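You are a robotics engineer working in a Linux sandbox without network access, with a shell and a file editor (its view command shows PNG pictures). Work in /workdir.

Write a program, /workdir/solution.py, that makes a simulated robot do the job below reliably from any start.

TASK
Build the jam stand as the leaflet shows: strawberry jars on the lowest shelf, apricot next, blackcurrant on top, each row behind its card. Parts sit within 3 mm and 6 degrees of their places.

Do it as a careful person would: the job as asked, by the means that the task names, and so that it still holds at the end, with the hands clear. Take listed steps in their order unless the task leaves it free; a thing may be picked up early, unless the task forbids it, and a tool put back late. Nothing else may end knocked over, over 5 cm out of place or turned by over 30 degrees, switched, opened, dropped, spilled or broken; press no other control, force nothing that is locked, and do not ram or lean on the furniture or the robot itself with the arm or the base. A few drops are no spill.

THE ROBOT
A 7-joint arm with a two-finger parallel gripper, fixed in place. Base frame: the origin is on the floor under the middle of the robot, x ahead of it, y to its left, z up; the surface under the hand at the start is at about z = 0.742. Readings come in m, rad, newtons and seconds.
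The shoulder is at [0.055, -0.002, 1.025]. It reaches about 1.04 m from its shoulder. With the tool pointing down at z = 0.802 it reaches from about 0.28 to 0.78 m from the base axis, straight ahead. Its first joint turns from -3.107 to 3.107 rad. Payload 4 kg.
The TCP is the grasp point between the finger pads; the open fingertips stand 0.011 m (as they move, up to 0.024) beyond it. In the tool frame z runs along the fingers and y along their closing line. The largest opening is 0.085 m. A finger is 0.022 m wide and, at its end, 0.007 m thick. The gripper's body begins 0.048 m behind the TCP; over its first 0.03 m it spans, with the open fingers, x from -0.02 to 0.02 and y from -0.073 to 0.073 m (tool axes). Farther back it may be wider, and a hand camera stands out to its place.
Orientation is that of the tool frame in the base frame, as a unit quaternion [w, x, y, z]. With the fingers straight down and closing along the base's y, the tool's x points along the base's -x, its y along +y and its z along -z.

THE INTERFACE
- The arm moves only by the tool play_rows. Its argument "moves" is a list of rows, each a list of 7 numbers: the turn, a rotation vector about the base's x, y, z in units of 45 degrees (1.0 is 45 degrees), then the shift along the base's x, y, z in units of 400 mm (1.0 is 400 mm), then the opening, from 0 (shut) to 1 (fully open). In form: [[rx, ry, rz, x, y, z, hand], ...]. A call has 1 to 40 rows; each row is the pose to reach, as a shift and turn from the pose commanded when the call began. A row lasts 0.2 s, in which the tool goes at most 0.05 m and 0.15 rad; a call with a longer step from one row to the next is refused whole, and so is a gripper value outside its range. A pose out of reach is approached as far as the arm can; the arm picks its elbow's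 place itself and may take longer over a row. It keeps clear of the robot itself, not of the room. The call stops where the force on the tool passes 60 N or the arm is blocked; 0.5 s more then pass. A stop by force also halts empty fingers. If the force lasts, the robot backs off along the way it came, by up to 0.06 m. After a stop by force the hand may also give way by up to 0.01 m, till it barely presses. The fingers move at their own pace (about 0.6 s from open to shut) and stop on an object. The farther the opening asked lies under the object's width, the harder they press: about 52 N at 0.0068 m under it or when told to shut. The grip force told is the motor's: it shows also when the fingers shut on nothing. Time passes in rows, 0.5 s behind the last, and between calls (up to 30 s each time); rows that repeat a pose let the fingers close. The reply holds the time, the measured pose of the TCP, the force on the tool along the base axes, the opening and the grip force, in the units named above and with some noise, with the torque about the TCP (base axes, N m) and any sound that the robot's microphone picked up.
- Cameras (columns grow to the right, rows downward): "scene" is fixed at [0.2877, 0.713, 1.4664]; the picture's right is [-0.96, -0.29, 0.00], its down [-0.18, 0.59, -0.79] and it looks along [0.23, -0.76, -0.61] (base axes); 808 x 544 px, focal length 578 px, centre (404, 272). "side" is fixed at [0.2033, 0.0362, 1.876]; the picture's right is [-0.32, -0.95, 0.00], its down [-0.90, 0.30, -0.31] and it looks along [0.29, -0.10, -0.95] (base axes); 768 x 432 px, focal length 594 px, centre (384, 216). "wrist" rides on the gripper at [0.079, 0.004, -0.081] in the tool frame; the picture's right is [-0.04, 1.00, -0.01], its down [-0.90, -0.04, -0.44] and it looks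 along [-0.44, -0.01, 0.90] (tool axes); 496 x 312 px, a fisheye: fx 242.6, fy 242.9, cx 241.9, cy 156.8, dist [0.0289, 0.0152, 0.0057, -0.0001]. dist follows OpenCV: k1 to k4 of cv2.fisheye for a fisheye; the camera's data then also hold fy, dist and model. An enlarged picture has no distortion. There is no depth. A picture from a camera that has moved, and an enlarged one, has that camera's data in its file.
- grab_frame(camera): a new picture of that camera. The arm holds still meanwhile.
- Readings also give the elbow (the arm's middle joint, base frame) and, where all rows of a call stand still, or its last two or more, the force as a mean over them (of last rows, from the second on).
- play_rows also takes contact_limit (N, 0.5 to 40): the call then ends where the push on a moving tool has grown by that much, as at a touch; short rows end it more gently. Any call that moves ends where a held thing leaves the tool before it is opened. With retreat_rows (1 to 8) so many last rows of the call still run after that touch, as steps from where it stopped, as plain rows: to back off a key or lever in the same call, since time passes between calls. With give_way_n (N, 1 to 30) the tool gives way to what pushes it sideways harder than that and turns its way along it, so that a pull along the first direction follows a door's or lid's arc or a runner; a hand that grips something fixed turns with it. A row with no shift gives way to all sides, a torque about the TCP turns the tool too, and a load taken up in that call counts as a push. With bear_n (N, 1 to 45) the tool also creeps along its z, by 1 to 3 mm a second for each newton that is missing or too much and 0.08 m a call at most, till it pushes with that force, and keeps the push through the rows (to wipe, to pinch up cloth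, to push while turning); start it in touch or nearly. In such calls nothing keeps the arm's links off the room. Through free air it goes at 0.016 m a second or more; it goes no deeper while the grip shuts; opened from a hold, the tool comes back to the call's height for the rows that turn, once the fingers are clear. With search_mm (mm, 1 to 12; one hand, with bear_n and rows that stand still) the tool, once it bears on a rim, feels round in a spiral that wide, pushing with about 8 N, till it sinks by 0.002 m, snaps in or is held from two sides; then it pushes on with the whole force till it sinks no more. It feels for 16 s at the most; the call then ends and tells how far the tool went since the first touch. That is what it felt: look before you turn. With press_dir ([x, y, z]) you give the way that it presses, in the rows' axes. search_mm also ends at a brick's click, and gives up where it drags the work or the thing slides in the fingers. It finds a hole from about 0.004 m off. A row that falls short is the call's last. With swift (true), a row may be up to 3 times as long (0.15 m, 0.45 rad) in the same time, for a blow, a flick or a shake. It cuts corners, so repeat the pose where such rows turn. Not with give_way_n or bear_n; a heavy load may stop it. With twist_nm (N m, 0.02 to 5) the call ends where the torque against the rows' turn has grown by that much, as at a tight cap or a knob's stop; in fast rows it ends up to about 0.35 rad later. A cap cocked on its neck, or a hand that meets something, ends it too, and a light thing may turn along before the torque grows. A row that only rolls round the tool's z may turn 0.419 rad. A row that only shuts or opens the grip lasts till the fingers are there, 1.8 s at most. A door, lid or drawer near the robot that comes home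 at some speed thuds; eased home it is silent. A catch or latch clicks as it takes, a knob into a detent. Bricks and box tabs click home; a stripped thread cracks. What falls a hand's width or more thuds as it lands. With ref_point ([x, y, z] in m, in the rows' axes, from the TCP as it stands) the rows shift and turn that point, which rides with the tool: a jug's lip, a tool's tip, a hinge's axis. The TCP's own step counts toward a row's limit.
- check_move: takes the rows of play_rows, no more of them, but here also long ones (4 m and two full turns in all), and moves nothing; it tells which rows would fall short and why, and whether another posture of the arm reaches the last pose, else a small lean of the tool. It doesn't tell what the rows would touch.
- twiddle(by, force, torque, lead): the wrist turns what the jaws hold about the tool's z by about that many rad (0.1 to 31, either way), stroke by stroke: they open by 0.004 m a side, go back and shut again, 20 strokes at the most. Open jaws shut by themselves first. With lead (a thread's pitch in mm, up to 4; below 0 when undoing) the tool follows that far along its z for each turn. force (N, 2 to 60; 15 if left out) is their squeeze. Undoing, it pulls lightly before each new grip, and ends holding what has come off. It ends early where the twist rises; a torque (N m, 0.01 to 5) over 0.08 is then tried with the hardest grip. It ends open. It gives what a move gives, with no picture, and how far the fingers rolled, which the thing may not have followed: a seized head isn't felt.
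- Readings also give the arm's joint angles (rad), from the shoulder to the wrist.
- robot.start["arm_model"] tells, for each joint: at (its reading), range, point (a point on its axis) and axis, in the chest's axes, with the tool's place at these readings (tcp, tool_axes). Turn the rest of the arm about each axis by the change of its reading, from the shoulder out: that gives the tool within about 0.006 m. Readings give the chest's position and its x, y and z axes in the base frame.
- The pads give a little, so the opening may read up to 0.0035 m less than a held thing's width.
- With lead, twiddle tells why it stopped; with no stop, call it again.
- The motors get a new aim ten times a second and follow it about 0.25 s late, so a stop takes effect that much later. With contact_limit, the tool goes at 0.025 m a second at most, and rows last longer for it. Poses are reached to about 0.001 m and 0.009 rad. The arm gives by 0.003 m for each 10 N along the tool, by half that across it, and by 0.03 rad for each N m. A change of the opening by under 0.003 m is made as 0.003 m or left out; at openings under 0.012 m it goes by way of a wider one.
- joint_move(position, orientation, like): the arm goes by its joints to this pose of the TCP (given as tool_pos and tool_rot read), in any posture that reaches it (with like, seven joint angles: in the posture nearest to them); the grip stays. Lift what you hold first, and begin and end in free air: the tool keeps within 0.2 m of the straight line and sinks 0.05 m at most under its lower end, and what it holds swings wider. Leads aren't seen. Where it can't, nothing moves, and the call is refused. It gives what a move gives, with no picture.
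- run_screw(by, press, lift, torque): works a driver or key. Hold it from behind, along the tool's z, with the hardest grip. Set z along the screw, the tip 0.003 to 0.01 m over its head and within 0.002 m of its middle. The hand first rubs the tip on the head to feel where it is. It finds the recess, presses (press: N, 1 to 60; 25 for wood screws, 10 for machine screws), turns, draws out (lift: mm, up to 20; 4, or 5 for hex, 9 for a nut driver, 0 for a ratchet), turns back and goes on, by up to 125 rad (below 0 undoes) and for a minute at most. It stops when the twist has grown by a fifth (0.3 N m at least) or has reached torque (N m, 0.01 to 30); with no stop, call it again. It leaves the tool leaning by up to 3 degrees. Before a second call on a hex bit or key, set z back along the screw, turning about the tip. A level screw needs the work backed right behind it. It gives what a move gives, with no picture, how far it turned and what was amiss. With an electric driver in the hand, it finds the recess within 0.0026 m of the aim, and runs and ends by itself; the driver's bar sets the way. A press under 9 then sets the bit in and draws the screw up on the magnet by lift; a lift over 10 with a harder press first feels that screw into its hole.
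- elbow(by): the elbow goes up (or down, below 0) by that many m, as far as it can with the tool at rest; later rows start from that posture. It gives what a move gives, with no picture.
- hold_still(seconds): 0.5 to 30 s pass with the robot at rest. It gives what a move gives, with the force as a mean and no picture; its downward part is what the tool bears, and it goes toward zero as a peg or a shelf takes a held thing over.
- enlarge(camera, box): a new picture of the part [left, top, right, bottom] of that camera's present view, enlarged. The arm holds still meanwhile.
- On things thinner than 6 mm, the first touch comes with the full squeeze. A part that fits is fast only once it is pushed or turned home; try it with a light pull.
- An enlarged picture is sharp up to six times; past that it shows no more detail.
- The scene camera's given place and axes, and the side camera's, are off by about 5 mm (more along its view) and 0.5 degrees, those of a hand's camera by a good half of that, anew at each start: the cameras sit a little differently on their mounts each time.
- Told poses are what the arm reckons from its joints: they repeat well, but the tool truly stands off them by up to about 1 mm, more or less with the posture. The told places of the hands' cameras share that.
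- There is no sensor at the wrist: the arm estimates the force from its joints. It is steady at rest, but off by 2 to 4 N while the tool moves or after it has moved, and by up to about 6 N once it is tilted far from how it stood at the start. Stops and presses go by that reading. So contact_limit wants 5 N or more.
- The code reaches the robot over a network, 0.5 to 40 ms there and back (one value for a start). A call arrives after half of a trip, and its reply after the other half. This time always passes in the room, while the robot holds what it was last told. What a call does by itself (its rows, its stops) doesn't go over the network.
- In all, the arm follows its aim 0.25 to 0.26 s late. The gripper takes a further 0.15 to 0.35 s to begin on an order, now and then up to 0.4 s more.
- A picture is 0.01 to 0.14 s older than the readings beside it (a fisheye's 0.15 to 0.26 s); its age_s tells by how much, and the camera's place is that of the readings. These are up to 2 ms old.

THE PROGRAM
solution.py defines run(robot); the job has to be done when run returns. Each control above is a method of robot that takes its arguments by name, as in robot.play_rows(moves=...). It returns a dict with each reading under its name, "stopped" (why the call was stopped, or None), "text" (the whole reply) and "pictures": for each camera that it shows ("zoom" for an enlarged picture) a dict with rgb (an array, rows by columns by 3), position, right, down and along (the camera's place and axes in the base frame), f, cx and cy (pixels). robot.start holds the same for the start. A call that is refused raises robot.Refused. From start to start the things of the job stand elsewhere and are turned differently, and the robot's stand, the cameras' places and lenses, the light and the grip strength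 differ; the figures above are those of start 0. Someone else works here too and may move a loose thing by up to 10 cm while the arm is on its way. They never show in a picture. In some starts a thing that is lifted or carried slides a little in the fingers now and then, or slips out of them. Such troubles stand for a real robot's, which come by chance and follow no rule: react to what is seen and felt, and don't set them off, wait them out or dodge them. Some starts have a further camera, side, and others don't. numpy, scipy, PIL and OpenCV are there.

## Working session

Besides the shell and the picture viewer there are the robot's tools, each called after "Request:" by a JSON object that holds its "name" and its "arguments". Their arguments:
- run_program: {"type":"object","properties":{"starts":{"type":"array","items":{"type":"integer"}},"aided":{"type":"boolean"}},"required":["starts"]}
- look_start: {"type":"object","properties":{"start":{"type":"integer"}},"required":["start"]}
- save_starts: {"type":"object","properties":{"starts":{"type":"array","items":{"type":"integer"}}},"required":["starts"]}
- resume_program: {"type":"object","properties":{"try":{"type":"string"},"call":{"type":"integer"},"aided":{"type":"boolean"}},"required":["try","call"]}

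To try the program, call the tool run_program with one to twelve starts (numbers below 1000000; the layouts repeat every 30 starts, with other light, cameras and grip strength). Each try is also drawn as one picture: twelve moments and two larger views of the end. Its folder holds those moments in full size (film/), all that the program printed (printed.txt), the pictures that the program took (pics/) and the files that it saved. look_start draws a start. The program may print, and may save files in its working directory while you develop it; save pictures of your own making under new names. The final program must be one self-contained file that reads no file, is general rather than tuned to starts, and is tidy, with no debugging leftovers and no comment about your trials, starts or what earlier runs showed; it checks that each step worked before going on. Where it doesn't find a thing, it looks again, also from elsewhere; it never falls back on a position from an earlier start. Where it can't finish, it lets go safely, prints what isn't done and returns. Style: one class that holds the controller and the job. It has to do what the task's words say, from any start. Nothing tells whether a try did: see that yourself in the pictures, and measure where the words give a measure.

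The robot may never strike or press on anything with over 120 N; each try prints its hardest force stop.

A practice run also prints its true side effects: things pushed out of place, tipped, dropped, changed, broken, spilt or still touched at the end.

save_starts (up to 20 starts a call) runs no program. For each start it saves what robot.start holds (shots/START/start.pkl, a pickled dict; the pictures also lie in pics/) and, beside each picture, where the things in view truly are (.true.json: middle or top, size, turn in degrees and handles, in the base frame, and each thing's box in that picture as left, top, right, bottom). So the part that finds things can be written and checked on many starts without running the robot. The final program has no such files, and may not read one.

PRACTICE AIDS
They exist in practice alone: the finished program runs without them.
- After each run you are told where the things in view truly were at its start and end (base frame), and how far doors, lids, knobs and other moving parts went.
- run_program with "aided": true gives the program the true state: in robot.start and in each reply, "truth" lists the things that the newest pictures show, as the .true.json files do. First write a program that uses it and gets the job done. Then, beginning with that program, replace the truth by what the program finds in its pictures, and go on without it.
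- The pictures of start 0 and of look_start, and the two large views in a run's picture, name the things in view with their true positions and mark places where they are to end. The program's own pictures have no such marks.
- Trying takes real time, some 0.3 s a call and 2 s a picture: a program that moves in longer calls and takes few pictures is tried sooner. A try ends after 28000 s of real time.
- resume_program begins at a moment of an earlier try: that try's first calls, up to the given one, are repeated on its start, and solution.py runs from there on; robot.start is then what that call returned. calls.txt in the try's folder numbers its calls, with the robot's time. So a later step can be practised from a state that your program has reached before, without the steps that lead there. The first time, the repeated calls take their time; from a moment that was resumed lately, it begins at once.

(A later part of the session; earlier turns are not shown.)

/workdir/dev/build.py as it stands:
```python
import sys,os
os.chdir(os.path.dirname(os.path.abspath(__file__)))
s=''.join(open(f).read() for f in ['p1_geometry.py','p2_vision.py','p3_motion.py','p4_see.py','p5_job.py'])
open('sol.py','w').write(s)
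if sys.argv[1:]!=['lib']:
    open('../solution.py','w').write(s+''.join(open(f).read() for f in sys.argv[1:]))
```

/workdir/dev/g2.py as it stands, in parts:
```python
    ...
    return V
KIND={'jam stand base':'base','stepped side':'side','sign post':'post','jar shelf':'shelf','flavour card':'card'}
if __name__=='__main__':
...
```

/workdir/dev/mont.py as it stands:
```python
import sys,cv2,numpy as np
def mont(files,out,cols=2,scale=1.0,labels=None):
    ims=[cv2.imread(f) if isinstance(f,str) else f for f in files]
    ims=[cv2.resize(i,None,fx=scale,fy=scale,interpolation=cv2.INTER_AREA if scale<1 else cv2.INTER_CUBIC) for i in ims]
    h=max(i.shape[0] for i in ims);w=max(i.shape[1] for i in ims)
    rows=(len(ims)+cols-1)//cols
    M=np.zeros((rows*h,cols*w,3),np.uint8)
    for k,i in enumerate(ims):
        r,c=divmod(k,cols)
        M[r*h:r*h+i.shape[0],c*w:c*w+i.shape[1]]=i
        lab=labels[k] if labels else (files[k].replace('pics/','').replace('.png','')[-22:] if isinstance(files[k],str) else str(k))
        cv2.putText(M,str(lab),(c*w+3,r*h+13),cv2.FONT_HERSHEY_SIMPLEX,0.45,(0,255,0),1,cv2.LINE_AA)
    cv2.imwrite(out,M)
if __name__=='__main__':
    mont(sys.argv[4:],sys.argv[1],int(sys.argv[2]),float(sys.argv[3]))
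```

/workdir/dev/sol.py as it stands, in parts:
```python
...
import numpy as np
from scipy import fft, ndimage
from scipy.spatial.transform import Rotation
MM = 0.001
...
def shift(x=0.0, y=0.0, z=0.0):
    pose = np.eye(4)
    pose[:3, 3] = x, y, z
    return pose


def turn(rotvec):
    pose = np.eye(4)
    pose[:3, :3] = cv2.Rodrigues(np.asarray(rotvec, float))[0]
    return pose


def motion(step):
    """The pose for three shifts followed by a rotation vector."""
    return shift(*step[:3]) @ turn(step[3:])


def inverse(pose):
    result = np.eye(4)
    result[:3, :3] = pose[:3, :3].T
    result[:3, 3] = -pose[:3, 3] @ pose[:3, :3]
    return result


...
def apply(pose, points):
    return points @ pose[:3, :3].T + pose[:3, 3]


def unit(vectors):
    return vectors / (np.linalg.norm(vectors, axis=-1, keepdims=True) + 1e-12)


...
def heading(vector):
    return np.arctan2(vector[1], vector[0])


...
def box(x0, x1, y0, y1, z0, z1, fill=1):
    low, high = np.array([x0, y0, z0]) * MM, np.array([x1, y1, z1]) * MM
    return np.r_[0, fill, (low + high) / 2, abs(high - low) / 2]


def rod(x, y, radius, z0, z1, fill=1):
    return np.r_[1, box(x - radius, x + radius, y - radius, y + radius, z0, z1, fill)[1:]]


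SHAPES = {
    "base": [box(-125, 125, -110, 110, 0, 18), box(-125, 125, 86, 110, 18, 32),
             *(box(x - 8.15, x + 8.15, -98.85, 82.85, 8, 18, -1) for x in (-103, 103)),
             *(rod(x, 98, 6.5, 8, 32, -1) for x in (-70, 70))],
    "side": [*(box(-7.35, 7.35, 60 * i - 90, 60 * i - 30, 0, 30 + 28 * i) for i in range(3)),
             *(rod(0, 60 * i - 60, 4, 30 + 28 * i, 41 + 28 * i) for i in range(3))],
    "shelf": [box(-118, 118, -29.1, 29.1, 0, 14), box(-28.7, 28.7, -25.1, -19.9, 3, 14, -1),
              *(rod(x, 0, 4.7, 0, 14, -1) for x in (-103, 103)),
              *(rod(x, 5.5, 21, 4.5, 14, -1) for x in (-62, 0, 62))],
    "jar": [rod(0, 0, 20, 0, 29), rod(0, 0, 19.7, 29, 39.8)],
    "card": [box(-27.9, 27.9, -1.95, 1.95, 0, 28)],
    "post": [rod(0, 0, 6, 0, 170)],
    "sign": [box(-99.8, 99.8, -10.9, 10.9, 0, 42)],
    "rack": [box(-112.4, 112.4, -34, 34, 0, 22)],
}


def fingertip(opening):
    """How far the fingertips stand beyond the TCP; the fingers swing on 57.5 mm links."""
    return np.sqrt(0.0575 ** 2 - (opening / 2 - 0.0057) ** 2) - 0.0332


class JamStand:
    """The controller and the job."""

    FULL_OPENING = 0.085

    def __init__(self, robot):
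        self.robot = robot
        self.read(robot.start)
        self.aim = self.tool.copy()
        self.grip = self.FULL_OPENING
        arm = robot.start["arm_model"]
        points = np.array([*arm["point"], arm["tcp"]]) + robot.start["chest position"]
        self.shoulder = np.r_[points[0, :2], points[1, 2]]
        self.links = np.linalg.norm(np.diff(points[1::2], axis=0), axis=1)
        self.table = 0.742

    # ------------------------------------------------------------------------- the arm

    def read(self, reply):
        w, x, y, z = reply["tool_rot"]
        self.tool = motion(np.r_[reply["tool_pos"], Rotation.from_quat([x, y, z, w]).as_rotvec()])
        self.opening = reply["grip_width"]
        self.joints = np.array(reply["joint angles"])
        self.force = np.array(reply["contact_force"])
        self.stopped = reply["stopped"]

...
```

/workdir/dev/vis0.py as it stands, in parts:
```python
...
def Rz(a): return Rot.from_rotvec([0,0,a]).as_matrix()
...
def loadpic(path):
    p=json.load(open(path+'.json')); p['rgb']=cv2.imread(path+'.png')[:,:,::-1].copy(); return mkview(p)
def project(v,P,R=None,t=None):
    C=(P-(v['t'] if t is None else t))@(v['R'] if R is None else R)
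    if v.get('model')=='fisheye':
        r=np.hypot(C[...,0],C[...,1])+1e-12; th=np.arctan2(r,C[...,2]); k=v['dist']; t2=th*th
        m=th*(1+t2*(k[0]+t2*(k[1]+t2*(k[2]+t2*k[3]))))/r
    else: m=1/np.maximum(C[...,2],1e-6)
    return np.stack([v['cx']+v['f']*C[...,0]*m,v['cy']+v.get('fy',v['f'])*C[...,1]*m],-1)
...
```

View /workdir/dev/a.png

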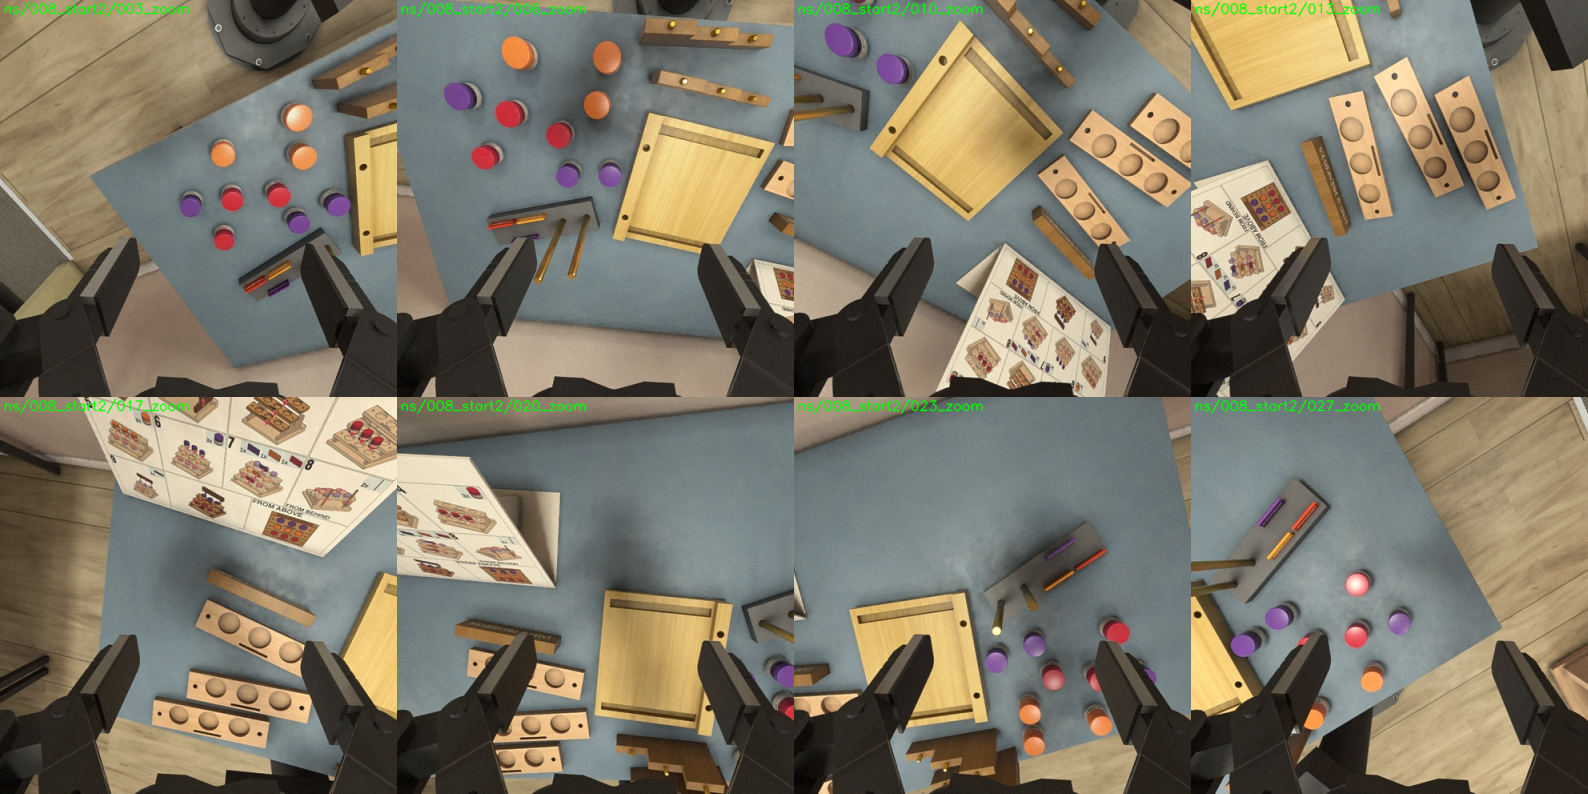

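View /workdir/dev/b.png

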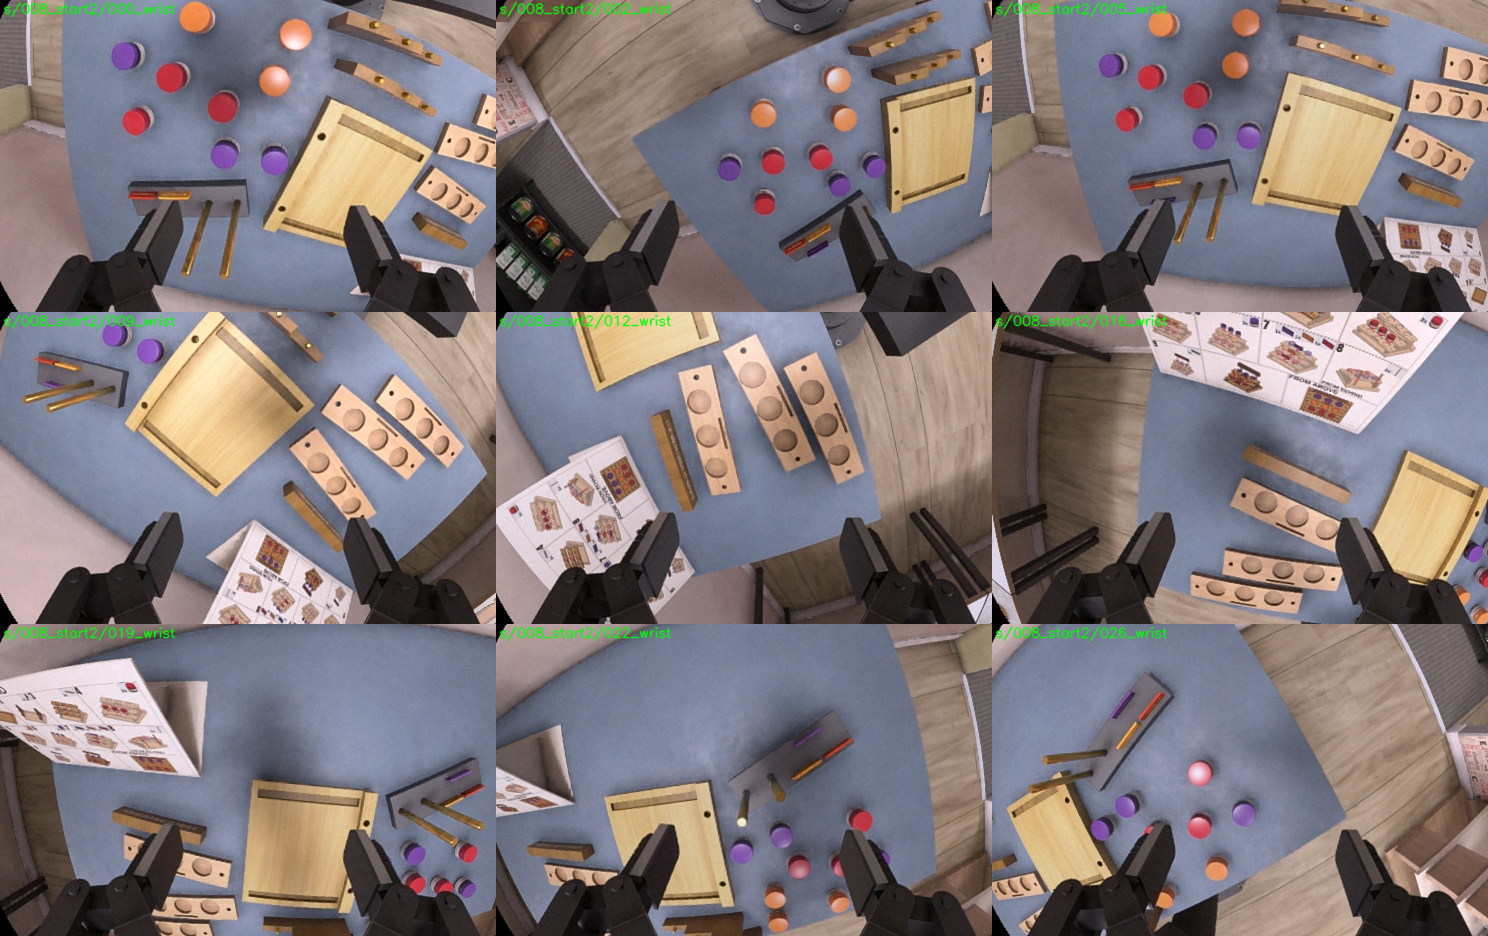

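View /workdir/start0/pics/000_scene.png

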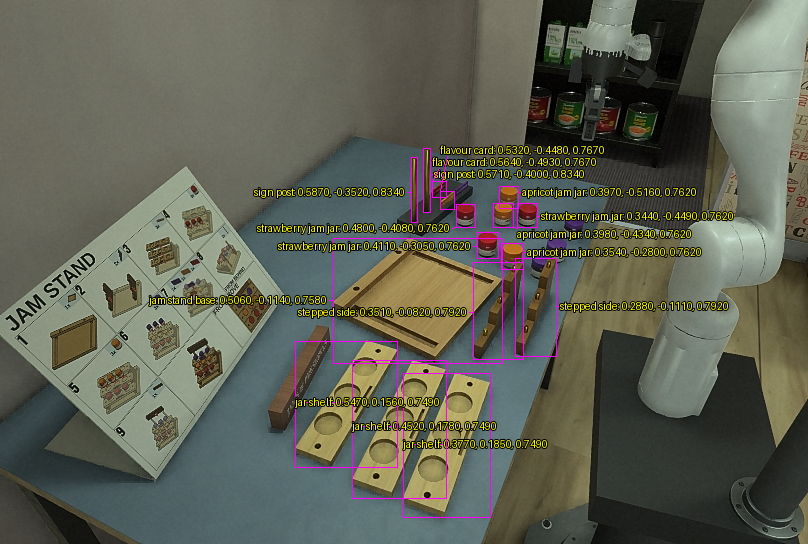

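```bash
cd /workdir/dev; python3 - <<'E'
import pickle,numpy as np
L=pickle.load(open('../runs/008_start2/log.pkl','rb'))
for n,kw,r in L[:6]:
    print(n,{k:(v if k not in('text','pictures','arm_model') else '..') for k,v in r.items()})
print(L[1][2]['text'])
print(L[0][2]['arm_model'])
E
python3 - <<'E'
import json
print(json.load(open('/workdir/shots/2/pics/000_scene.true.json'))['things'][:3])
E
cd /workdir/dev; python3 mont.py a.png 3 1.0 ../runs/008_start{3,12,21}/pics/02[01]_zoom.png ../runs/008_start{3,12,21}/pics/01[78]_zoom.png; ls ../runs/008_start{3,12,21}/pics/*zoom.png | wc -l
```

```text
start {'stopped': None, 'text': '..', 'time': 0.0, 'tool_pos': [0.3479, -0.2956, 1.0247], 'tool_rot': [0.0, -0.001, 1.0, 0.0], 'contact_force': [0.0, 0.0, 0.0], 'moment': [0.0, 0.0, 0.0], 'grip_width': 0.0851, 'grasp_force': 0.1, 'joint angles': [-0.782, 0.272, 0.026, 1.609, -0.007, 1.26, -2.332], 'elbow': [0.1359, -0.083, 1.4299], 'chest position': [0.0001, -0.0001, 1.0247], 'chest axes': [[1.0, 0.0, 0.0], [0.0, 1.0, 0.0], [0.0, 0.0, 1.0]], 'pictures': '..', 'arm_model': '..'}
play_rows {'stopped': None, 'text': '..', 'time': 2.2, 'tool_pos': [0.1982, -0.3754, 1.0798], 'tool_rot': [0.002, 0.333, 0.943, 0.0], 'contact_force': [-1.0, 1.0, -0.7], 'moment': [-0.06, -0.16, 0.12], 'grip_width': 0.0851, 'grasp_force': 0.0, 'joint angles': [-1.0, 0.211, 0.286, 1.515, -0.063, 1.422, -2.532], 'elbow': [0.1041, -0.0789, 1.436], "joints allow a turn about the tool's z of": [0.524, -5.76], 'chest position': [0.0001, -0.0001, 1.0247], 'chest axes': [[1.0, 0.0, 0.0], [0.0, 1.0, 0.0], [0.0, 0.0, 1.0]], 'pictures': '..'}
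grab_frame {'stopped': None, 'text': '..', 'taken': '', 'pictures': '..'}
enlarge {'stopped': None, 'text': '..', '1.17 times; it has an f, cx and cy of its own': '', 'pictures': '..'}
play_rows {'stopped': None, 'text': '..', 'time': 4.1, 'tool_pos': [0.3697, -0.2535, 1.0803], 'tool_rot': [0.002, 0.072, 0.997, -0.001], 'contact_force': [-1.3, -0.6, -1.4], 'moment': [0.15, -0.19, 0.0], 'grip_width': 0.0851, 'grasp_force': 0.1, 'joint angles': [-0.679, 0.211, 0.014, 1.51, -0.003, 1.417, -2.595], 'elbow': [0.125, -0.0591, 1.4361], "joints allow a turn about the tool's z of": [0.524, -6.283], 'chest position': [0.0001, -0.0001, 1.0247], 'chest axes': [[1.0, 0.0, 0.0], [0.0, 1.0, 0.0], [0.0, 0.0, 1.0]], 'pictures': '..'}
grab_frame {'stopped': None, 'text': '..', 'taken': '', 'pictures': '..'}
time: 2.2
tool_pos: [0.1982, -0.3754, 1.0798]
tool_rot: [0.002, 0.333, 0.943, 0.0]
contact_force: [-1.0, 1.0, -0.7]
moment: [-0.06, -0.16, 0.12]
grip_width: 0.0851
grasp_force: 0.0
joint angles: [-1.0, 0.211, 0.286, 1.515, -0.063, 1.422, -2.532]
elbow: [0.1041, -0.0789, 1.436]
joints allow a turn about the tool's z of: [0.524, -5.76]
chest position: [0.0001, -0.0001, 1.0247]
chest axes: [[1.0, 0.0, 0.0], [0.0, 1.0, 0.0], [0.0, 0.0, 1.0]]
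{'at': [-0.78138, 0.27157, 0.02635, 1.60937, -0.00716, 1.26048, -2.33176], 'range': [[-3.05433, 3.05433], [-2.19911, 2.19911], [-3.05433, 3.05433], [0.03491, 2.53073], [-3.05433, 3.05433], [-2.04204, 2.04204], [-3.05433, 3.05433]], 'point': [[0.06, 0.0, -0.1284], [0.0562, -0.0038, 0.0], [0.0918, -0.0481, 0.2027], [0.1364, -0.0834, 0.4053], [0.278, -0.2226, 0.3417], [0.3478, -0.2955, 0.3094], [0.3479, -0.2954, 0.1419]], 'axis': [[0.0, 0.0, 1.0], [0.7043, 0.7099, 0.0], [-0.1904, 0.1889, -0.9634], [0.722, 0.6918, -0.007], [-0.6573, 0.6891, 0.305], [0.7235, 0.6903, -0.0002], [-0.0001, 0.0004, 1.0]], 'slides': [False, False, False, False, False, False, False], 'tcp': [0.348, -0.2955, -0.0001], 'tool_axes': [[-1.0, -0.0009, -0.0001], [-0.0009, 1.0, -0.0004], [0.0001, -0.0004, -1.0]]}
[{'name': 'jam stand base', 'centre': [0.502, -0.14, 0.754], 'size': [0.263, 0.232, 0.034], 'yaw': 159.0, 'tilt': 0, 'foot_top_z': [0.737, 0.771], 'box': [294, 184, 488, 328]}, {'name': 'stepped side', 'centre': [0.245, -0.113, 0.789], 'size': [0.016, 0.19, 0.104], 'yaw': 170.0, 'tilt': 0, 'foot_top_z': [0.737, 0.841], 'box': [256, 308, 351, 385]}, {'name': 'sign post', 'centre': [0.531, -0.343, 0.832], 'size': [0.013, 0.013, 0.179], 'yaw': -14.0, 'tilt': 0, 'foot_top_z': [0.743, 0.922], 'box': [498, 204, 518, 273]}]
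24
```

```bash
cd /workdir/dev; python3 mont.py a.png 3 0.66 ../shots/{2,3,8,11,12,14,17,20,21}/pics/000_scene.png
```

```text
(no output)
```

View /workdir/dev/a.png

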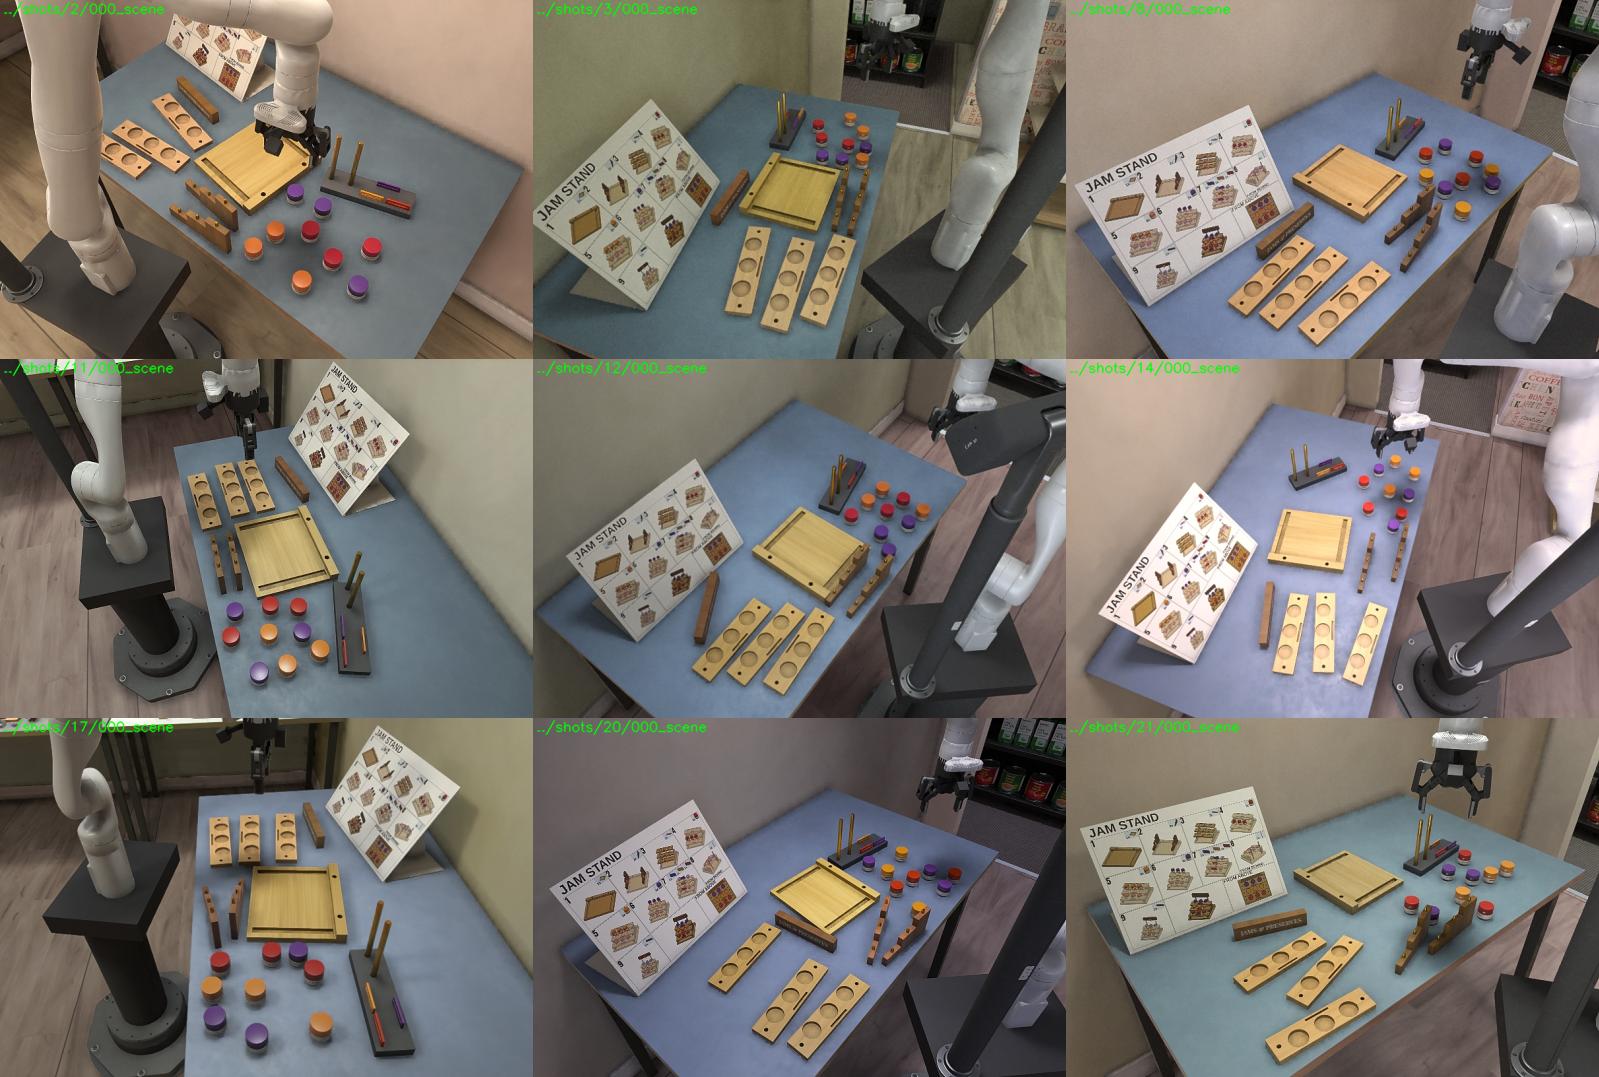

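```bash
cd /workdir/dev; python3 - <<'E'
from vis0 import *
from scipy.optimize import least_squares
D={3:(1,0,[(646,311),(720,183),(653,99),(530,208)]),8:(2,0,[(1150,305),(1296,211),(1250,105),(1074,181)]),11:(0,1,[(289,440),(344,517),(409,434),(334,362)]),12:(1,1,[(636,642),(743,549),(695,459),(566,555)]),14:(2,1,[(1195,664),(1257,540),(1195,483),(1099,617)]),17:(0,2,[(325,808),(381,881),(460,788),(378,726)]),20:(1,2,[(636,996),(747,897),(693,800),(549,887)]),21:(2,2,[(1131,953),(1289,895),(1254,787),(1079,829)])}
for s,(c,r,pts) in D.items():
    v=loadpic(f'../shots/{s}/pics/000_scene');T=json.load(open(f'../shots/{s}/pics/000_scene.true.json'))['things']
    b=[t for t in T if 'base' in t['name']][0];z=b['foot_top_z'][0]
    uv=(np.array(pts)-[c*533,r*359])/.66
    def P(x):
        R=Rz(x[2]);w,d,h=x[3:];return np.array([[-w/2,0,0],[w/2,0,0],[w/2,d,h],[-w/2,d,h]])@R.T+[x[0],x[1],z]
    o=least_squares(lambda x:(project(v,P(x))-uv).ravel(),[.7,.3,-1.3,.42,.2,.25]);x=o.x
    bc=np.array([[a*.125,bb*.11,0] for a in(-1,1) for bb in(-1,1)])*b['size'][0]/.25@Rz(np.radians(b['yaw'])).T+b['centre']
    print(s,x.round(3),'scale',round(b['size'][0]/.25,3),'res',abs(o.fun).max().round(1),'base corners in leaflet frame',((bc-[x[0],x[1],z])@Rz(x[2]))[:,:2].round(2).tolist())
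E
```

```text
3 [ 0.541  0.524 -0.91   0.428  0.146  0.297] scale 1.072 res 4.5 base corners in leaflet frame [[0.1, -0.35], [0.12, -0.11], [0.36, -0.37], [0.38, -0.14]]
8 [ 0.69   0.204 -1.781  0.422  0.16   0.264] scale 0.996 res 1.7 base corners in leaflet frame [[0.52, -0.13], [0.31, -0.16], [0.49, 0.12], [0.27, 0.09]]
11 [ 0.697  0.195 -1.433  0.441  0.153  0.284] scale 1.084 res 0.6 base corners in leaflet frame [[0.14, -0.34], [0.16, -0.1], [0.41, -0.37], [0.43, -0.13]]
12 [ 0.26   0.756 -0.774  0.405  0.139  0.28 ] scale 1.072 res 1.5 base corners in leaflet frame [[0.45, -0.31], [0.21, -0.32], [0.44, -0.05], [0.21, -0.05]]
14 [ 0.275  0.779 -0.505  0.416  0.15   0.229] scale 0.948 res 1.0 base corners in leaflet frame [[0.36, -0.28], [0.16, -0.31], [0.33, -0.05], [0.13, -0.08]]
17 [ 0.697  0.307 -1.161  0.416  0.154  0.264] scale 1.068 res 0.8 base corners in leaflet frame [[0.06, -0.33], [0.14, -0.11], [0.32, -0.42], [0.39, -0.19]]
20 [ 0.341  0.744 -0.658  0.428  0.155  0.28 ] scale 1.0 res 1.3 base corners in leaflet frame [[0.25, -0.05], [0.47, -0.11], [0.19, -0.3], [0.4, -0.35]]
21 [ 0.182  0.889 -0.749  0.416  0.153  0.253] scale 0.936 res 1.9 base corners in leaflet frame [[0.49, -0.13], [0.29, -0.16], [0.45, 0.1], [0.25, 0.07]]
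```

```bash
cd /workdir/dev; python3 - <<'E'
s=open('p1_geometry.py').read()
s=s[:s.index('SHAPES = {')]
s=s.replace('from scipy import fft, ndimage','from scipy import ndimage')
s+='''SHAPES = {
    "base": [box(-125, 125, -110, 110, 0, 18), box(-125, 125, 86, 110, 18, 32),
             *(box(x - 8.15, x + 8.15, -98.85, 82.85, 8, 18, -1) for x in (-103, 103)),
             *(rod(x, 98, 6.5, 8, 32, -1) for x in (-70, 70))],
    "side": [*(box(-7.35, 7.35, 60 * i - 90, 60 * i - 30, 0, 30 + 28 * i) for i in range(3)),
             *(rod(0, 60 * i - 60, 4, 30 + 28 * i, 41 + 28 * i) for i in range(3))],
    "shelf": [box(-118, 118, -29.1, 29.1, 0, 14), box(-28.7, 28.7, -25.1, -19.9, 3, 14, -1),
              *(rod(x, 0, 4.7, 0, 14, -1) for x in (-103, 103)),
              *(rod(x, 5.5, 21, 4.5, 14, -1) for x in (-62, 0, 62))],
    "jar": [rod(0, 0, 19.8, 0, 39.8)],
    "card": [box(-27.9, 27.9, -1.95, 1.95, 0, 28)],
    "post": [rod(0, 0, 6, 0, 170)],
    "sign": [box(-99.8, 99.8, -10.9, 10.9, 0, 42)],
    "rack": [box(-112.4, 112.4, -34, 34, 0, 22)],
    "leaflet": [box(-210, 210, 0, 2, 0, 300)],
}
SHAPES = {kind: np.array(blocks) for kind, blocks in SHAPES.items()}


def fingertip(opening):
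    """How far the fingertips stand beyond the TCP; the fingers swing on 57.5 mm links."""
    return np.sqrt(0.0575 ** 2 - (opening / 2 - 0.0057) ** 2) - 0.0332


def hand_shape(opening):
    """Pads, finger links, body, camera and wrist in the tool frame."""
    half, tip = opening / 2 / MM, fingertip(opening) / MM
    finger = np.array([box(-11, 11, half, half + 7.5, tip - 38, tip),
                       box(-8, 8, half + 7.5, half + 14.3, tip - 38, tip - 6),
                       box(-19.5, 19.5, half + 1, half + 14, tip - 52, tip - 38),
                       box(-14, 14, half + 14, half + 33, tip - 60, tip - 43),
                       box(-19.5, 19.5, half / 2 + 4, 70, -85, tip - 56)])
    return np.array([*finger, *(finger * [1, 1, 1, -1, 1, 1, 1, 1]),
                     box(-20, 20, -43, 43, -78, -48), rod(0, 0, 48, -340, -78),
                     box(62, 112, -24, 28, -120, -68), box(-62, 62, -24, 28, -135, -85)])


def new_part(kind, pose, size):
    return SimpleNamespace(kind=kind, shape=SHAPES[kind], pose=pose, size=size, key=object())


def to_local(part, points):
    return apply(inverse(part.pose), points) / part.size


def to_world(part, points):
    return apply(part.pose, np.asarray(points) * part.size)


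def block_distances(shape, points):
    """Signed distances of points (rows) from the blocks (columns) of a shape."""
    offset = abs(points[:, None] - shape[:, 2:5])
    rods = shape[:, 0] > 0
    offset[:, rods, 0] = np.hypot(offset[:, rods, 0], offset[:, rods, 1])
    offset[:, rods, 1] = 0
    excess = offset - shape[:, 5:]
    return np.linalg.norm(np.maximum(excess, 0), axis=2) + np.minimum(excess.max(2), 0)


def material_between(shape, points, eye):
    """How much of the shape lies on the line from each point to the eye."""
    length = np.linalg.norm(eye - points, axis=1, keepdims=True)
    start = (points[:, None] - shape[:, 2:5]) / shape[:, 5:]
    way = ((eye - points) / length)[:, None] / shape[:, 5:] + 1e-9
    ends = np.stack([(-1 - start) / way, (1 - start) / way])
    enter, leave = ends.min(0).max(2), ends.max(0).min(2)
    a, b, c = ((p * q)[..., :2].sum(2) for p, q in ((way, way), (way, start), (start, start)))
    root = np.sqrt(np.maximum(b * b - a * (c - 1), 0))
    rods = shape[:, 0] > 0
    enter = np.where(rods, np.maximum(enter, (-b - root) / a), enter)
    leave = np.where(rods, np.minimum(leave, (-b + root) / a), leave)
    return np.maximum(np.minimum(leave, length) - np.maximum(enter, 0), 0) @ shape[:, 1]


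def block_edges(shape, step):
    """Samples on all edges of all blocks: point, direction and two ways across it."""
    samples = []
    for is_rod, _, *rest in shape:
        middle, half = np.reshape(rest, (2, 3))
        if is_rod:
            count = max(10, int(2 * np.pi * half[0] / step))
            for angle, end in itertools.product(np.arange(count) * 2 * np.pi / count, (-Z, Z)):
                out = np.cos(angle) * X + np.sin(angle) * Y
                samples.append([middle + half * (out + end), np.cross(Z, out), out, Z])
        else:
            for a, b, c in ((X, Y, Z), (Y, Z, X), (Z, X, Y)):
                count = int(2 * half @ a / step) + 1
                for t, u, v in itertools.product((2 * np.arange(count) + 1) / count - 1, (-b, b), (-c, c)):
                    samples.append([middle + half * (t * a + u + v), a, b, c])
    return np.array(samples)


@functools.cache
def wireframe(kind):
    """Points and directions on a shape's true edges, and on its rods' axes with their radii."""
    shape = SHAPES[kind]
    step = np.clip(shape[:, 5:].max() / 20, 2 * MM, 8 * MM)
    points, directions, first, second = block_edges(shape, step).swapaxes(0, 1)
    filled = sum((block_distances(shape, points + a * first + b * second) < 0) @ shape[:, 1] > 0
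                 for a, b in itertools.product((-0.6 * MM, 0.6 * MM), repeat=2))
    rows = np.c_[points, directions, np.zeros(len(points))][filled % 2 == 1].tolist()
    for _, _, x, y, z, radius, _, half in shape[(shape[:, :2] > 0).all(1)]:
        rows += [[x, y, height, *Z, hand * radius] for hand in (-1, 1)
                 for height in np.arange(z - half + step / 2, z + half, step)]
    return np.hsplit(np.array(rows), [3, 6])


def outline(part, eye):
    """Points and directions of a part's edges, with its rods' flanks as the eye sees them."""
    points, directions, radii = wireframe(part.kind)
    towards = (to_local(part, eye) - points) * [1, 1, 0]
    near = np.minimum(abs(radii) / (np.linalg.norm(towards, axis=1, keepdims=True) + 1e-9), 1)
    towards = unit(towards)
    flank = abs(radii) * near * towards + radii * np.sqrt(1 - near ** 2) * np.cross(Z, towards)
    return to_world(part, points + flank), directions @ part.pose[:3, :3].T


def skin(part):
    return to_world(part, wireframe(part.kind)[0])


def middle(part):
    points = wireframe(part.kind)[0]
    return to_world(part, (points.min(0) + points.max(0)) / 2)


def extent(part):
    """The radius of a ball round the part."""
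    return part.size * np.linalg.norm(np.ptp(wireframe(part.kind)[0], axis=0)) / 2


def unhidden(points, eye, parts):
    """Which points the eye sees past the parts."""
    clear = np.ones(len(points), bool)
    rays = unit(points - eye)
    for part in parts:
        offset = middle(part) - eye
        near = clear & (offset @ offset - (rays @ offset) ** 2 < extent(part) ** 2)
        if near.any():
            depth = material_between(part.shape, to_local(part, points[near]), to_local(part, eye))
            clear[near] = depth < 0.6 * MM
    return clear
'''
open('p1_geometry.py','w').write(s)
E
cat > p2_vision.py <<'E'


# --------------------------------------------------------------------------------- vision

SECTORS = 8


def new_view(picture):
    """A pinhole picture with, for each edge direction, every pixel's distance to such an edge."""
    axes = np.column_stack([picture[name] for name in ("right", "down", "along")])
    pose = motion(np.r_[picture["position"], Rotation.from_matrix(axes).as_rotvec()])
    rgb = np.ascontiguousarray(picture["rgb"], np.uint8)
    smooth = cv2.GaussianBlur(rgb, (0, 0), 0.9)
    slopes = np.array([cv2.Sobel(smooth, cv2.CV_32F, *order) for order in ((1, 0), (0, 1))])
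    channel = np.hypot(*slopes).argmax(2)
    dx, dy = np.take_along_axis(slopes, channel[None, ..., None], 3)[..., 0]
    edges = cv2.Canny(dx.astype(np.int16), dy.astype(np.int16), 14, 30, L2gradient=True) > 0
    angle = np.arctan2(dy, dx)
    gaps = []
    for sector in np.arange(SECTORS) * np.pi / SECTORS:
        alike = abs(np.cos(angle - sector)) > np.cos(np.pi / SECTORS)
        gaps.append(cv2.distanceTransform(np.uint8(~(edges & alike)), cv2.DIST_L2, 3))
    return SimpleNamespace(rgb=rgb, gaps=np.minimum(gaps, 999).astype(np.float16), pose=pose,
                           told=pose, focal=picture["f"],
                           centre=np.array([picture["cx"], picture["cy"]]) - 0.5,
                           free=np.pad(np.ones(np.array(rgb.shape[:2]) - 8, np.uint8), 4))


def project(view, points):
    rays = apply(inverse(view.pose), points)
    return view.centre + view.focal * rays[..., :2] / np.maximum(rays[..., 2:], 1e-4)


def pixel_index(view, points):
    """Rows and columns of points; what is outside the picture falls on its unused border."""
    pixels = np.clip(project(view, points) + 0.5, 0, np.array(view.free.shape[::-1]) - 1).astype(int)
    return pixels[..., 1], pixels[..., 0]


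def mask_hand(view, tool, opening):
    for block in hand_shape(opening)[:-3]:
        corners = block[2:5] + (block[5:] + MM) * list(itertools.product((-1, 1), repeat=3))
        pixels = np.clip(project(view, apply(tool, corners)), -2e4, 2e4).astype(np.int32)
        cv2.fillConvexPoly(view.free, cv2.convexHull(pixels), 0)


def seen_edges(view, parts, scene):
    """Points and directions of those edges of the parts that the view should show."""
    eye = view.pose[:3, 3]
    points, directions = np.concatenate([outline(part, eye) for part in parts], axis=1)
    shown = view.free[pixel_index(view, points)] > 0
    shown &= abs((unit(points - eye) * directions).sum(1)) < 0.96
    shown[shown] = unhidden(points[shown], eye, [*parts, *without(scene, parts)])
    return points[shown], directions[shown]


def without(scene, parts):
    return [part for part in scene if all(part is not other for other in parts)]


def edge_normals(view, points, directions):
    """Edges' normals in the picture, and the pixels they move along these for each metre."""
    rays = points - view.pose[:3, 3]
    planes = np.cross(rays, directions)
    normals = planes @ view.pose[:3, :2]
    length = np.linalg.norm(normals, axis=-1, keepdims=True) + 1e-12
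    return normals / length, planes * view.focal / (length * (rays @ view.pose[:3, 2:3]))


def edge_match(view, points, directions, tolerance):
    """1 where the picture has such an edge, falling to 0 at the tolerance."""
    normals, gains = edge_normals(view, points, directions)
    sectors = np.rint(np.arctan2(normals[..., 1], normals[..., 0]) * SECTORS / np.pi).astype(int)
    gaps = view.gaps[(sectors % SECTORS, *pixel_index(view, points))]
    return np.maximum(1 - (gaps / (1 + tolerance * np.linalg.norm(gains, axis=-1))) ** 2, 0)


def agreement(parts, views, scene):
    """The share of the parts' expected edges that the views do show."""
    matches = np.concatenate([edge_match(view, *seen_edges(view, parts, scene), MM) for view in views])
    return matches.sum() / (len(matches) + 5)


def level_edges(views, grid, height):
    """For each level direction, how well the views agree on an edge at each cell of a grid."""
    points = np.insert(grid, 2, height, axis=2)
    total, count = np.zeros((SECTORS, *grid.shape[:2]), np.float32), 0.5
    for view in views:
        shown = view.free[pixel_index(view, points)] > 0
        count = count + shown
        for sector in range(SECTORS):
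            direction = turn(sector * np.pi / SECTORS * Z)[:3, 0]
            total[sector, shown] += edge_match(view, points[shown], direction, 5 * MM)
    return np.float32((total - 0.5 * np.roll(total, SECTORS // 2, axis=0)) / count)


def scan(parts, grid, edges_at, count):
    """The best scores and level moves that take parts drawn at the origin to cells of the grid."""
    cell, eye = grid[1, 0, 0] - grid[0, 0, 0], 5 * Z
    points, directions = np.concatenate([outline(part, eye) for part in parts], axis=1)
    chosen = np.flatnonzero((abs(directions[:, 2]) < 0.2) & unhidden(points, eye, parts))
    chosen = np.random.default_rng(0).permutation(chosen)[:90]
    points, directions = points[chosen], directions[chosen]
    rim = int(np.linalg.norm(points[:, :2], axis=1).max() / cell) + 2
    levels = 2 * np.rint(points[:, 2] / (2 * MM))
    maps = {level: np.pad(edges_at(level * MM), ((0, 0), (rim, rim), (rim, rim))) for level in set(levels)}
    rows, columns = grid.shape[:2]
    best, best_yaw = np.zeros((2, rows, columns), np.float32)
    for yaw in np.linspace(0, 2 * np.pi, 4 * rim, endpoint=False):
        cells = np.rint(apply(turn(yaw * Z), points)[:, :2] / cell).astype(int) + rim
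        sectors = np.rint((heading(directions.T) + yaw) * SECTORS / np.pi).astype(int) % SECTORS
        score = np.zeros_like(best)
        for (i, j), sector, level in zip(cells, sectors, levels):
            score += maps[level][sector, i:i + rows, j:j + columns]
        best_yaw[score > best] = yaw
        best = np.maximum(best, score)
    peaks = np.argwhere((best == ndimage.maximum_filter(best, 7)) & (best > 0))
    peaks = sorted(map(tuple, peaks), key=lambda peak: -best[peak])[:count]
    return [(best[peak] / len(points), shift(*grid[peak]) @ turn(best_yaw[peak] * Z)) for peak in peaks]


def move_parts(parts, move):
    for part in parts:
        part.pose = move @ part.pose


def align(parts, views, scene, frame, reach, spin):
    """Slides and turns the parts together in the frame's xy plane to where their edges fit best."""
    for _ in range(2):
        steps = itertools.product(np.linspace(-reach, reach, 9), np.linspace(-reach, reach, 9),
                                  np.unique(np.linspace(-spin, spin, 7)))
        moves = np.array([frame @ motion([x, y, 0, 0, 0, yaw]) @ inverse(frame) for x, y, yaw in steps])
        score = -np.linalg.norm(moves @ frame - frame, axis=(1, 2))
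        for view in views:
            points, directions = seen_edges(view, parts, scene)
            stride = len(points) // 120 + 1
            moved = points[::stride] @ moves[:, :3, :3].swapaxes(1, 2) + moves[:, None, :3, 3]
            score += stride * edge_match(view, moved, directions[::stride], reach / 3.5).sum(1)
        move_parts(parts, moves[score.argmax()])
        frame, reach, spin = moves[score.argmax()] @ frame, reach / 3, spin / 2.5


def edge_offsets(view, points, normals, reach):
    """Pixels from each point to the edge beside it, and a weight for each."""
    along = np.arange(-reach - 3, reach + 3.1, 0.5)
    lines = project(view, points)[:, None] + along[:, None] * normals[:, None]
    beside = normals[:, None, ::-1] * [1, -1]
    light = cv2.LUT(view.rgb, np.linspace(0, 1, 256, dtype=np.float32) ** 2.2)
    profiles = np.mean([cv2.remap(light, np.float32(lines + k * beside), None, cv2.INTER_CUBIC)
                        for k in (-2, -1, 0, 1, 2)], axis=0)
    slope = np.linalg.norm(ndimage.gaussian_filter1d(profiles, 1.4, axis=1, order=1), axis=2)
    slope *= 230 / (profiles.mean((1, 2))[:, None] + 0.01) ** 0.55
    before, here, after = slope[:, :-2], slope[:, 1:-1], slope[:, 2:]
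    peaks = (here > before) & (here >= after) & (here > 3.5) & (abs(along[1:-1]) <= reach)
    score = peaks * np.sqrt(here) * np.exp(-1.4 * (along[1:-1] / reach) ** 2)
    best = np.arange(len(points)), score.argmax(1)
    bend = np.minimum((before - 2 * here + after)[best], -1e-6)
    offsets = along[1:-1][best[1]] + peaks[best] * 0.25 * (before - after)[best] / bend
    return offsets, peaks[best] * np.minimum(here[best] / 12, 1) / (1 + (4 * offsets / reach) ** 2) ** 2


def edge_equations(view, parts, scene, reach):
    """Weighted rows of gains @ (shift of the point) = offset, with their points."""
    points, directions = seen_edges(view, parts, scene)
    if not len(points):
        return points, points, np.zeros(0)
    normals, gains = edge_normals(view, points, directions)
    offsets, weights = edge_offsets(view, points, normals, reach)
    weights = np.sqrt(weights) / np.hypot(0.7, 0.4 * MM * np.linalg.norm(gains, axis=1))
    return points, gains * weights[:, None], offsets * weights


def motion_gains(frame, points, gains):
    """The gains of points as gains of a small motion of the frame that carries them."""
    return np.c_[gains @ frame[:3, :3], np.cross(points - frame[:3, 3], gains) @ frame[:3, :3]]


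def refine(parts, views, scene, frame, doubt):
    """Fits the parts together to the edges; doubt is the likely motion along the frame's axes."""
    stiffness, total = np.diag(1 / (np.square(doubt) + 1e-14)), np.zeros(6)
    for reach in (6, 5, 4, 3, 3):
        matrix, vector = stiffness.copy(), -stiffness @ total
        for view in views:
            points, gains, offsets = edge_equations(view, parts, scene, reach)
            rows = motion_gains(frame, points, gains)
            matrix += rows.T @ rows
            vector += rows.T @ offsets
        step = np.linalg.solve(matrix, vector)
        move_parts(parts, frame @ motion(step) @ inverse(frame))
        frame, total = frame @ motion(step), total + step


def colour(part, views, scene):
    """The median colour of the upper quarter of a part."""
    points = wireframe(part.kind)[0]
    top = points[:, 2].max()
    points = to_world(part, points[points[:, 2] > 0.99 * top] * [0.7, 0.7, 1])
    samples = [np.full((1, 3), 128)]
    for view in views:
        shown = (view.free[pixel_index(view, points)] > 0) & unhidden(points, view.pose[:3, 3], scene)
        samples.append(view.rgb[pixel_index(view, points[shown])])
    return np.median(np.concatenate(samples), axis=0)
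E
python3 build.py lib
cat > dv.py <<'E'
from sol import *
import sol,pickle,glob,json,time,sys
from mont import mont
np.set_printoptions(precision=3,suppress=True,linewidth=170)
def tool_of(r):
    w,x,y,z=r['tool_rot'];return motion(np.r_[r['tool_pos'],Rotation.from_quat([x,y,z,w]).as_rotvec()])
def load(run,cams=('zoom',),only=None):
    L=pickle.load(open(run+'/log.pkl','rb'));V=[]
    for i,(n,kw,r) in enumerate(L):
        if 'tool_pos' in r: last=r
        for c,p in r['pictures'].items():
            if c in cams and (only is None or i in only):
                p=dict(p,rgb=cv2.imread(f'{run}/pics/{i:03d}_{c}.png')[:,:,::-1]);v=new_view(p);v.tool=tool_of(last);v.opening=last['grip_width'];v.n=i
                if kw.get('camera')=='wrist': mask_hand(v,v.tool,v.opening)
                V.append(v)
    return V,L
KIND={'jam stand base':'base','stepped side':'side','sign post':'post','jar shelf':'shelf','flavour card':'card'}
def truth(s):
    T=json.load(open(f'../shots/{s%30}/pics/000_scene.true.json'))['things'];sc=[t for t in T if 'base' in t['name']][0]['size'][0]/.25
    return [new_part(KIND.get(t['name'],'jar'),shift(*t['centre'][:2],t['foot_top_z'][0])@turn(np.radians(t['yaw'])*Z),sc) for t in T]
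def draw(v,parts,scene=None,k=1.5):
    im=v.rgb[:,:,::-1].copy();im[v.free==0]=im[v.free==0]//2+np.uint8([60,0,0]);im=cv2.resize(im,None,fx=k,fy=k,interpolation=cv2.INTER_CUBIC)
    P,D=seen_edges(v,parts,scene or parts);m=edge_match(v,P,D,MM)
    for q,mm in zip(project(v,P),m): cv2.circle(im,tuple(int(a) for a in((q+.5)*k-.5)*8),7,(0,255,0) if mm>.5 else (0,0,255),-1,cv2.LINE_AA,3)
    return im
E
cat > t1.py <<'E'
from dv import *
ims=[]
for s in [2,3,8,11,12,14,17,20,21,23,25,27][:int(sys.argv[1])]:
    t=time.time();V,L=load(f'../runs/008_start{s}');T=truth(s);b=[p for p in T if p.kind=='base'][0];z=b.pose[2,3]
    grid=np.stack(np.meshgrid(np.arange(-.1,.95,.004),np.arange(-.8,1.,.004),indexing='ij'),2)
    ea=functools.cache(lambda h:level_edges(V,grid,h))
    print('start',s,round(time.time()-t,1))
    for kind,n in dict(base=1,shelf=3,side=2,jar=9,rack=1,sign=1,leaflet=1).items():
        t=time.time()
        p=new_part(kind,shift(z=z)@turn(-X*np.pi/6*(kind=='leaflet')),b.size if kind!='leaflet' else 1)
        R=scan([p],grid,ea,n+3)
        print(' ',kind,round(time.time()-t,1),[(round(float(sc),2),int(min([np.linalg.norm(m[:2,3]-q.pose[:2,3])*1000 for q in T if q.kind==kind]+[999]))) for sc,m in R])
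E
python3 t1.py 3
```

```text
[ WARN:0@0.755] global loadsave.cpp:275 findDecoder imread_('../runs/008_start2/pics/009_zoom.png'): can't open/read file: check file path/integrity
Traceback (most recent call last):
  File "/workdir/dev/t1.py", line 4, in <module>
    t=time.time();V,L=load(f'../runs/008_start{s}');T=truth(s);b=[p for p in T if p.kind=='base'][0];z=b.pose[2,3]
                      ~~~~^^^^^^^^^^^^^^^^^^^^^^^^^
  File "/workdir/dev/dv.py", line 13, in load
    p=dict(p,rgb=cv2.imread(f'{run}/pics/{i:03d}_{c}.png')[:,:,::-1]);v=new_view(p);v.tool=tool_of(last);v.opening=last['grip_width'];v.n=i
                 ~~~~~~~~~~~~~~~~~~~~~~~~~~~~~~~~~~~~~~~~~^^^^^^^^^^
TypeError: 'NoneType' object is not subscriptable
```

```bash
cd /workdir/dev; head -14 ../runs/008_start2/calls.txt | cut -c1-150; python3 - <<'E'
s=open('dv.py').read()
s=s.replace("V=[]\n    for i,","V=[];F={c:iter(sorted(glob.glob(f'{run}/pics/*_{c}.png'),key=lambda f:int(f.split('/')[-1].split('_')[0]))) for c in cams}\n    for i,")
s=s.replace("            if c in cams and (only","            if c in cams: f=next(F[c])\n            if c in cams and (only").replace("cv2.imread(f'{run}/pics/{i:03d}_{c}.png')","cv2.imread(f)")
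open('dv.py','w').write(s)
E
python3 t1.py 3
```

```text
1 2.2 s play_rows
2 2.2 s grab_frame
3 2.2 s enlarge
4 4.1 s play_rows
5 4.1 s grab_frame
6 4.1 s enlarge
7 6.0 s play_rows
8 6.0 s grab_frame
9 6.0 s enlarge
10 8.0 s play_rows
11 8.0 s grab_frame
12 8.0 s enlarge
13 12.3 s play_rows
14 12.3 s grab_frame
start 2 0.8
  base 2.1 [(0.69, 1), (0.59, 24), (0.39, 71), (0.36, 103)]
  shelf 2.3 [(0.7, 1), (0.67, 2), (0.64, 3), (0.45, 65), (0.44, 62), (0.44, 330)]
  side 2.6 [(0.59, 2), (0.47, 1), (0.46, 575), (0.46, 75), (0.43, 56)]
  jar 0.5 [(0.77, 1), (0.77, 116), (0.76, 1), (0.75, 78), (0.75, 3), (0.73, 81), (0.71, 2), (0.71, 3), (0.68, 3), (0.45, 499), (0.43, 467), (0.42, 438)]
  rack 0.9 [(0.7, 999), (0.63, 999), (0.62, 999), (0.59, 999)]
  sign 0.7 [(0.61, 999), (0.56, 999), (0.55, 999), (0.54, 999)]
  leaflet 1.0 [(0.48, 999), (0.48, 999), (0.45, 999), (0.43, 999)]
start 3 0.6
  base 1.9 [(0.62, 1), (0.55, 27), (0.45, 30), (0.38, 95)]
  shelf 2.1 [(0.66, 2), (0.66, 4), (0.64, 3), (0.44, 71), (0.42, 67), (0.4, 250)]
  side 2.5 [(0.56, 6), (0.47, 8), (0.42, 258), (0.41, 460), (0.4, 433)]
  jar 0.1 [(0.68, 65), (0.66, 380), (0.65, 2), (0.64, 103), (0.64, 3), (0.63, 2), (0.62, 1), (0.59, 7), (0.58, 64), (0.55, 441), (0.54, 5), (0.5, 369)]
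  rack 0.8 [(0.65, 999), (0.59, 999), (0.59, 999), (0.55, 999)]
  sign 0.8 [(0.6, 999), (0.54, 999), (0.54, 999), (0.53, 999)]
  leaflet 1.0 [(0.47, 999), (0.47, 999), (0.46, 999), (0.46, 999)]
start 8 0.6
  base 1.8 [(0.73, 2), (0.59, 26), (0.38, 277), (0.35, 324)]
  shelf 2.3 [(0.73, 2), (0.71, 2), (0.68, 0), (0.44, 60), (0.43, 62), (0.42, 153)]
  side 2.5 [(0.6, 3), (0.51, 3), (0.43, 23), (0.41, 330), (0.41, 59)]
  jar 0.1 [(0.79, 0), (0.79, 68), (0.79, 82), (0.78, 1), (0.78, 1), (0.76, 1), (0.75, 2), (0.73, 57), (0.72, 1), (0.51, 334), (0.44, 495), (0.43, 497)]
  rack 0.7 [(0.68, 999), (0.57, 999), (0.57, 999), (0.52, 999)]
  sign 0.7 [(0.71, 999), (0.65, 999), (0.62, 999), (0.54, 999)]
  leaflet 1.6 [(0.48, 999), (0.48, 999), (0.46, 999), (0.46, 999)]
```

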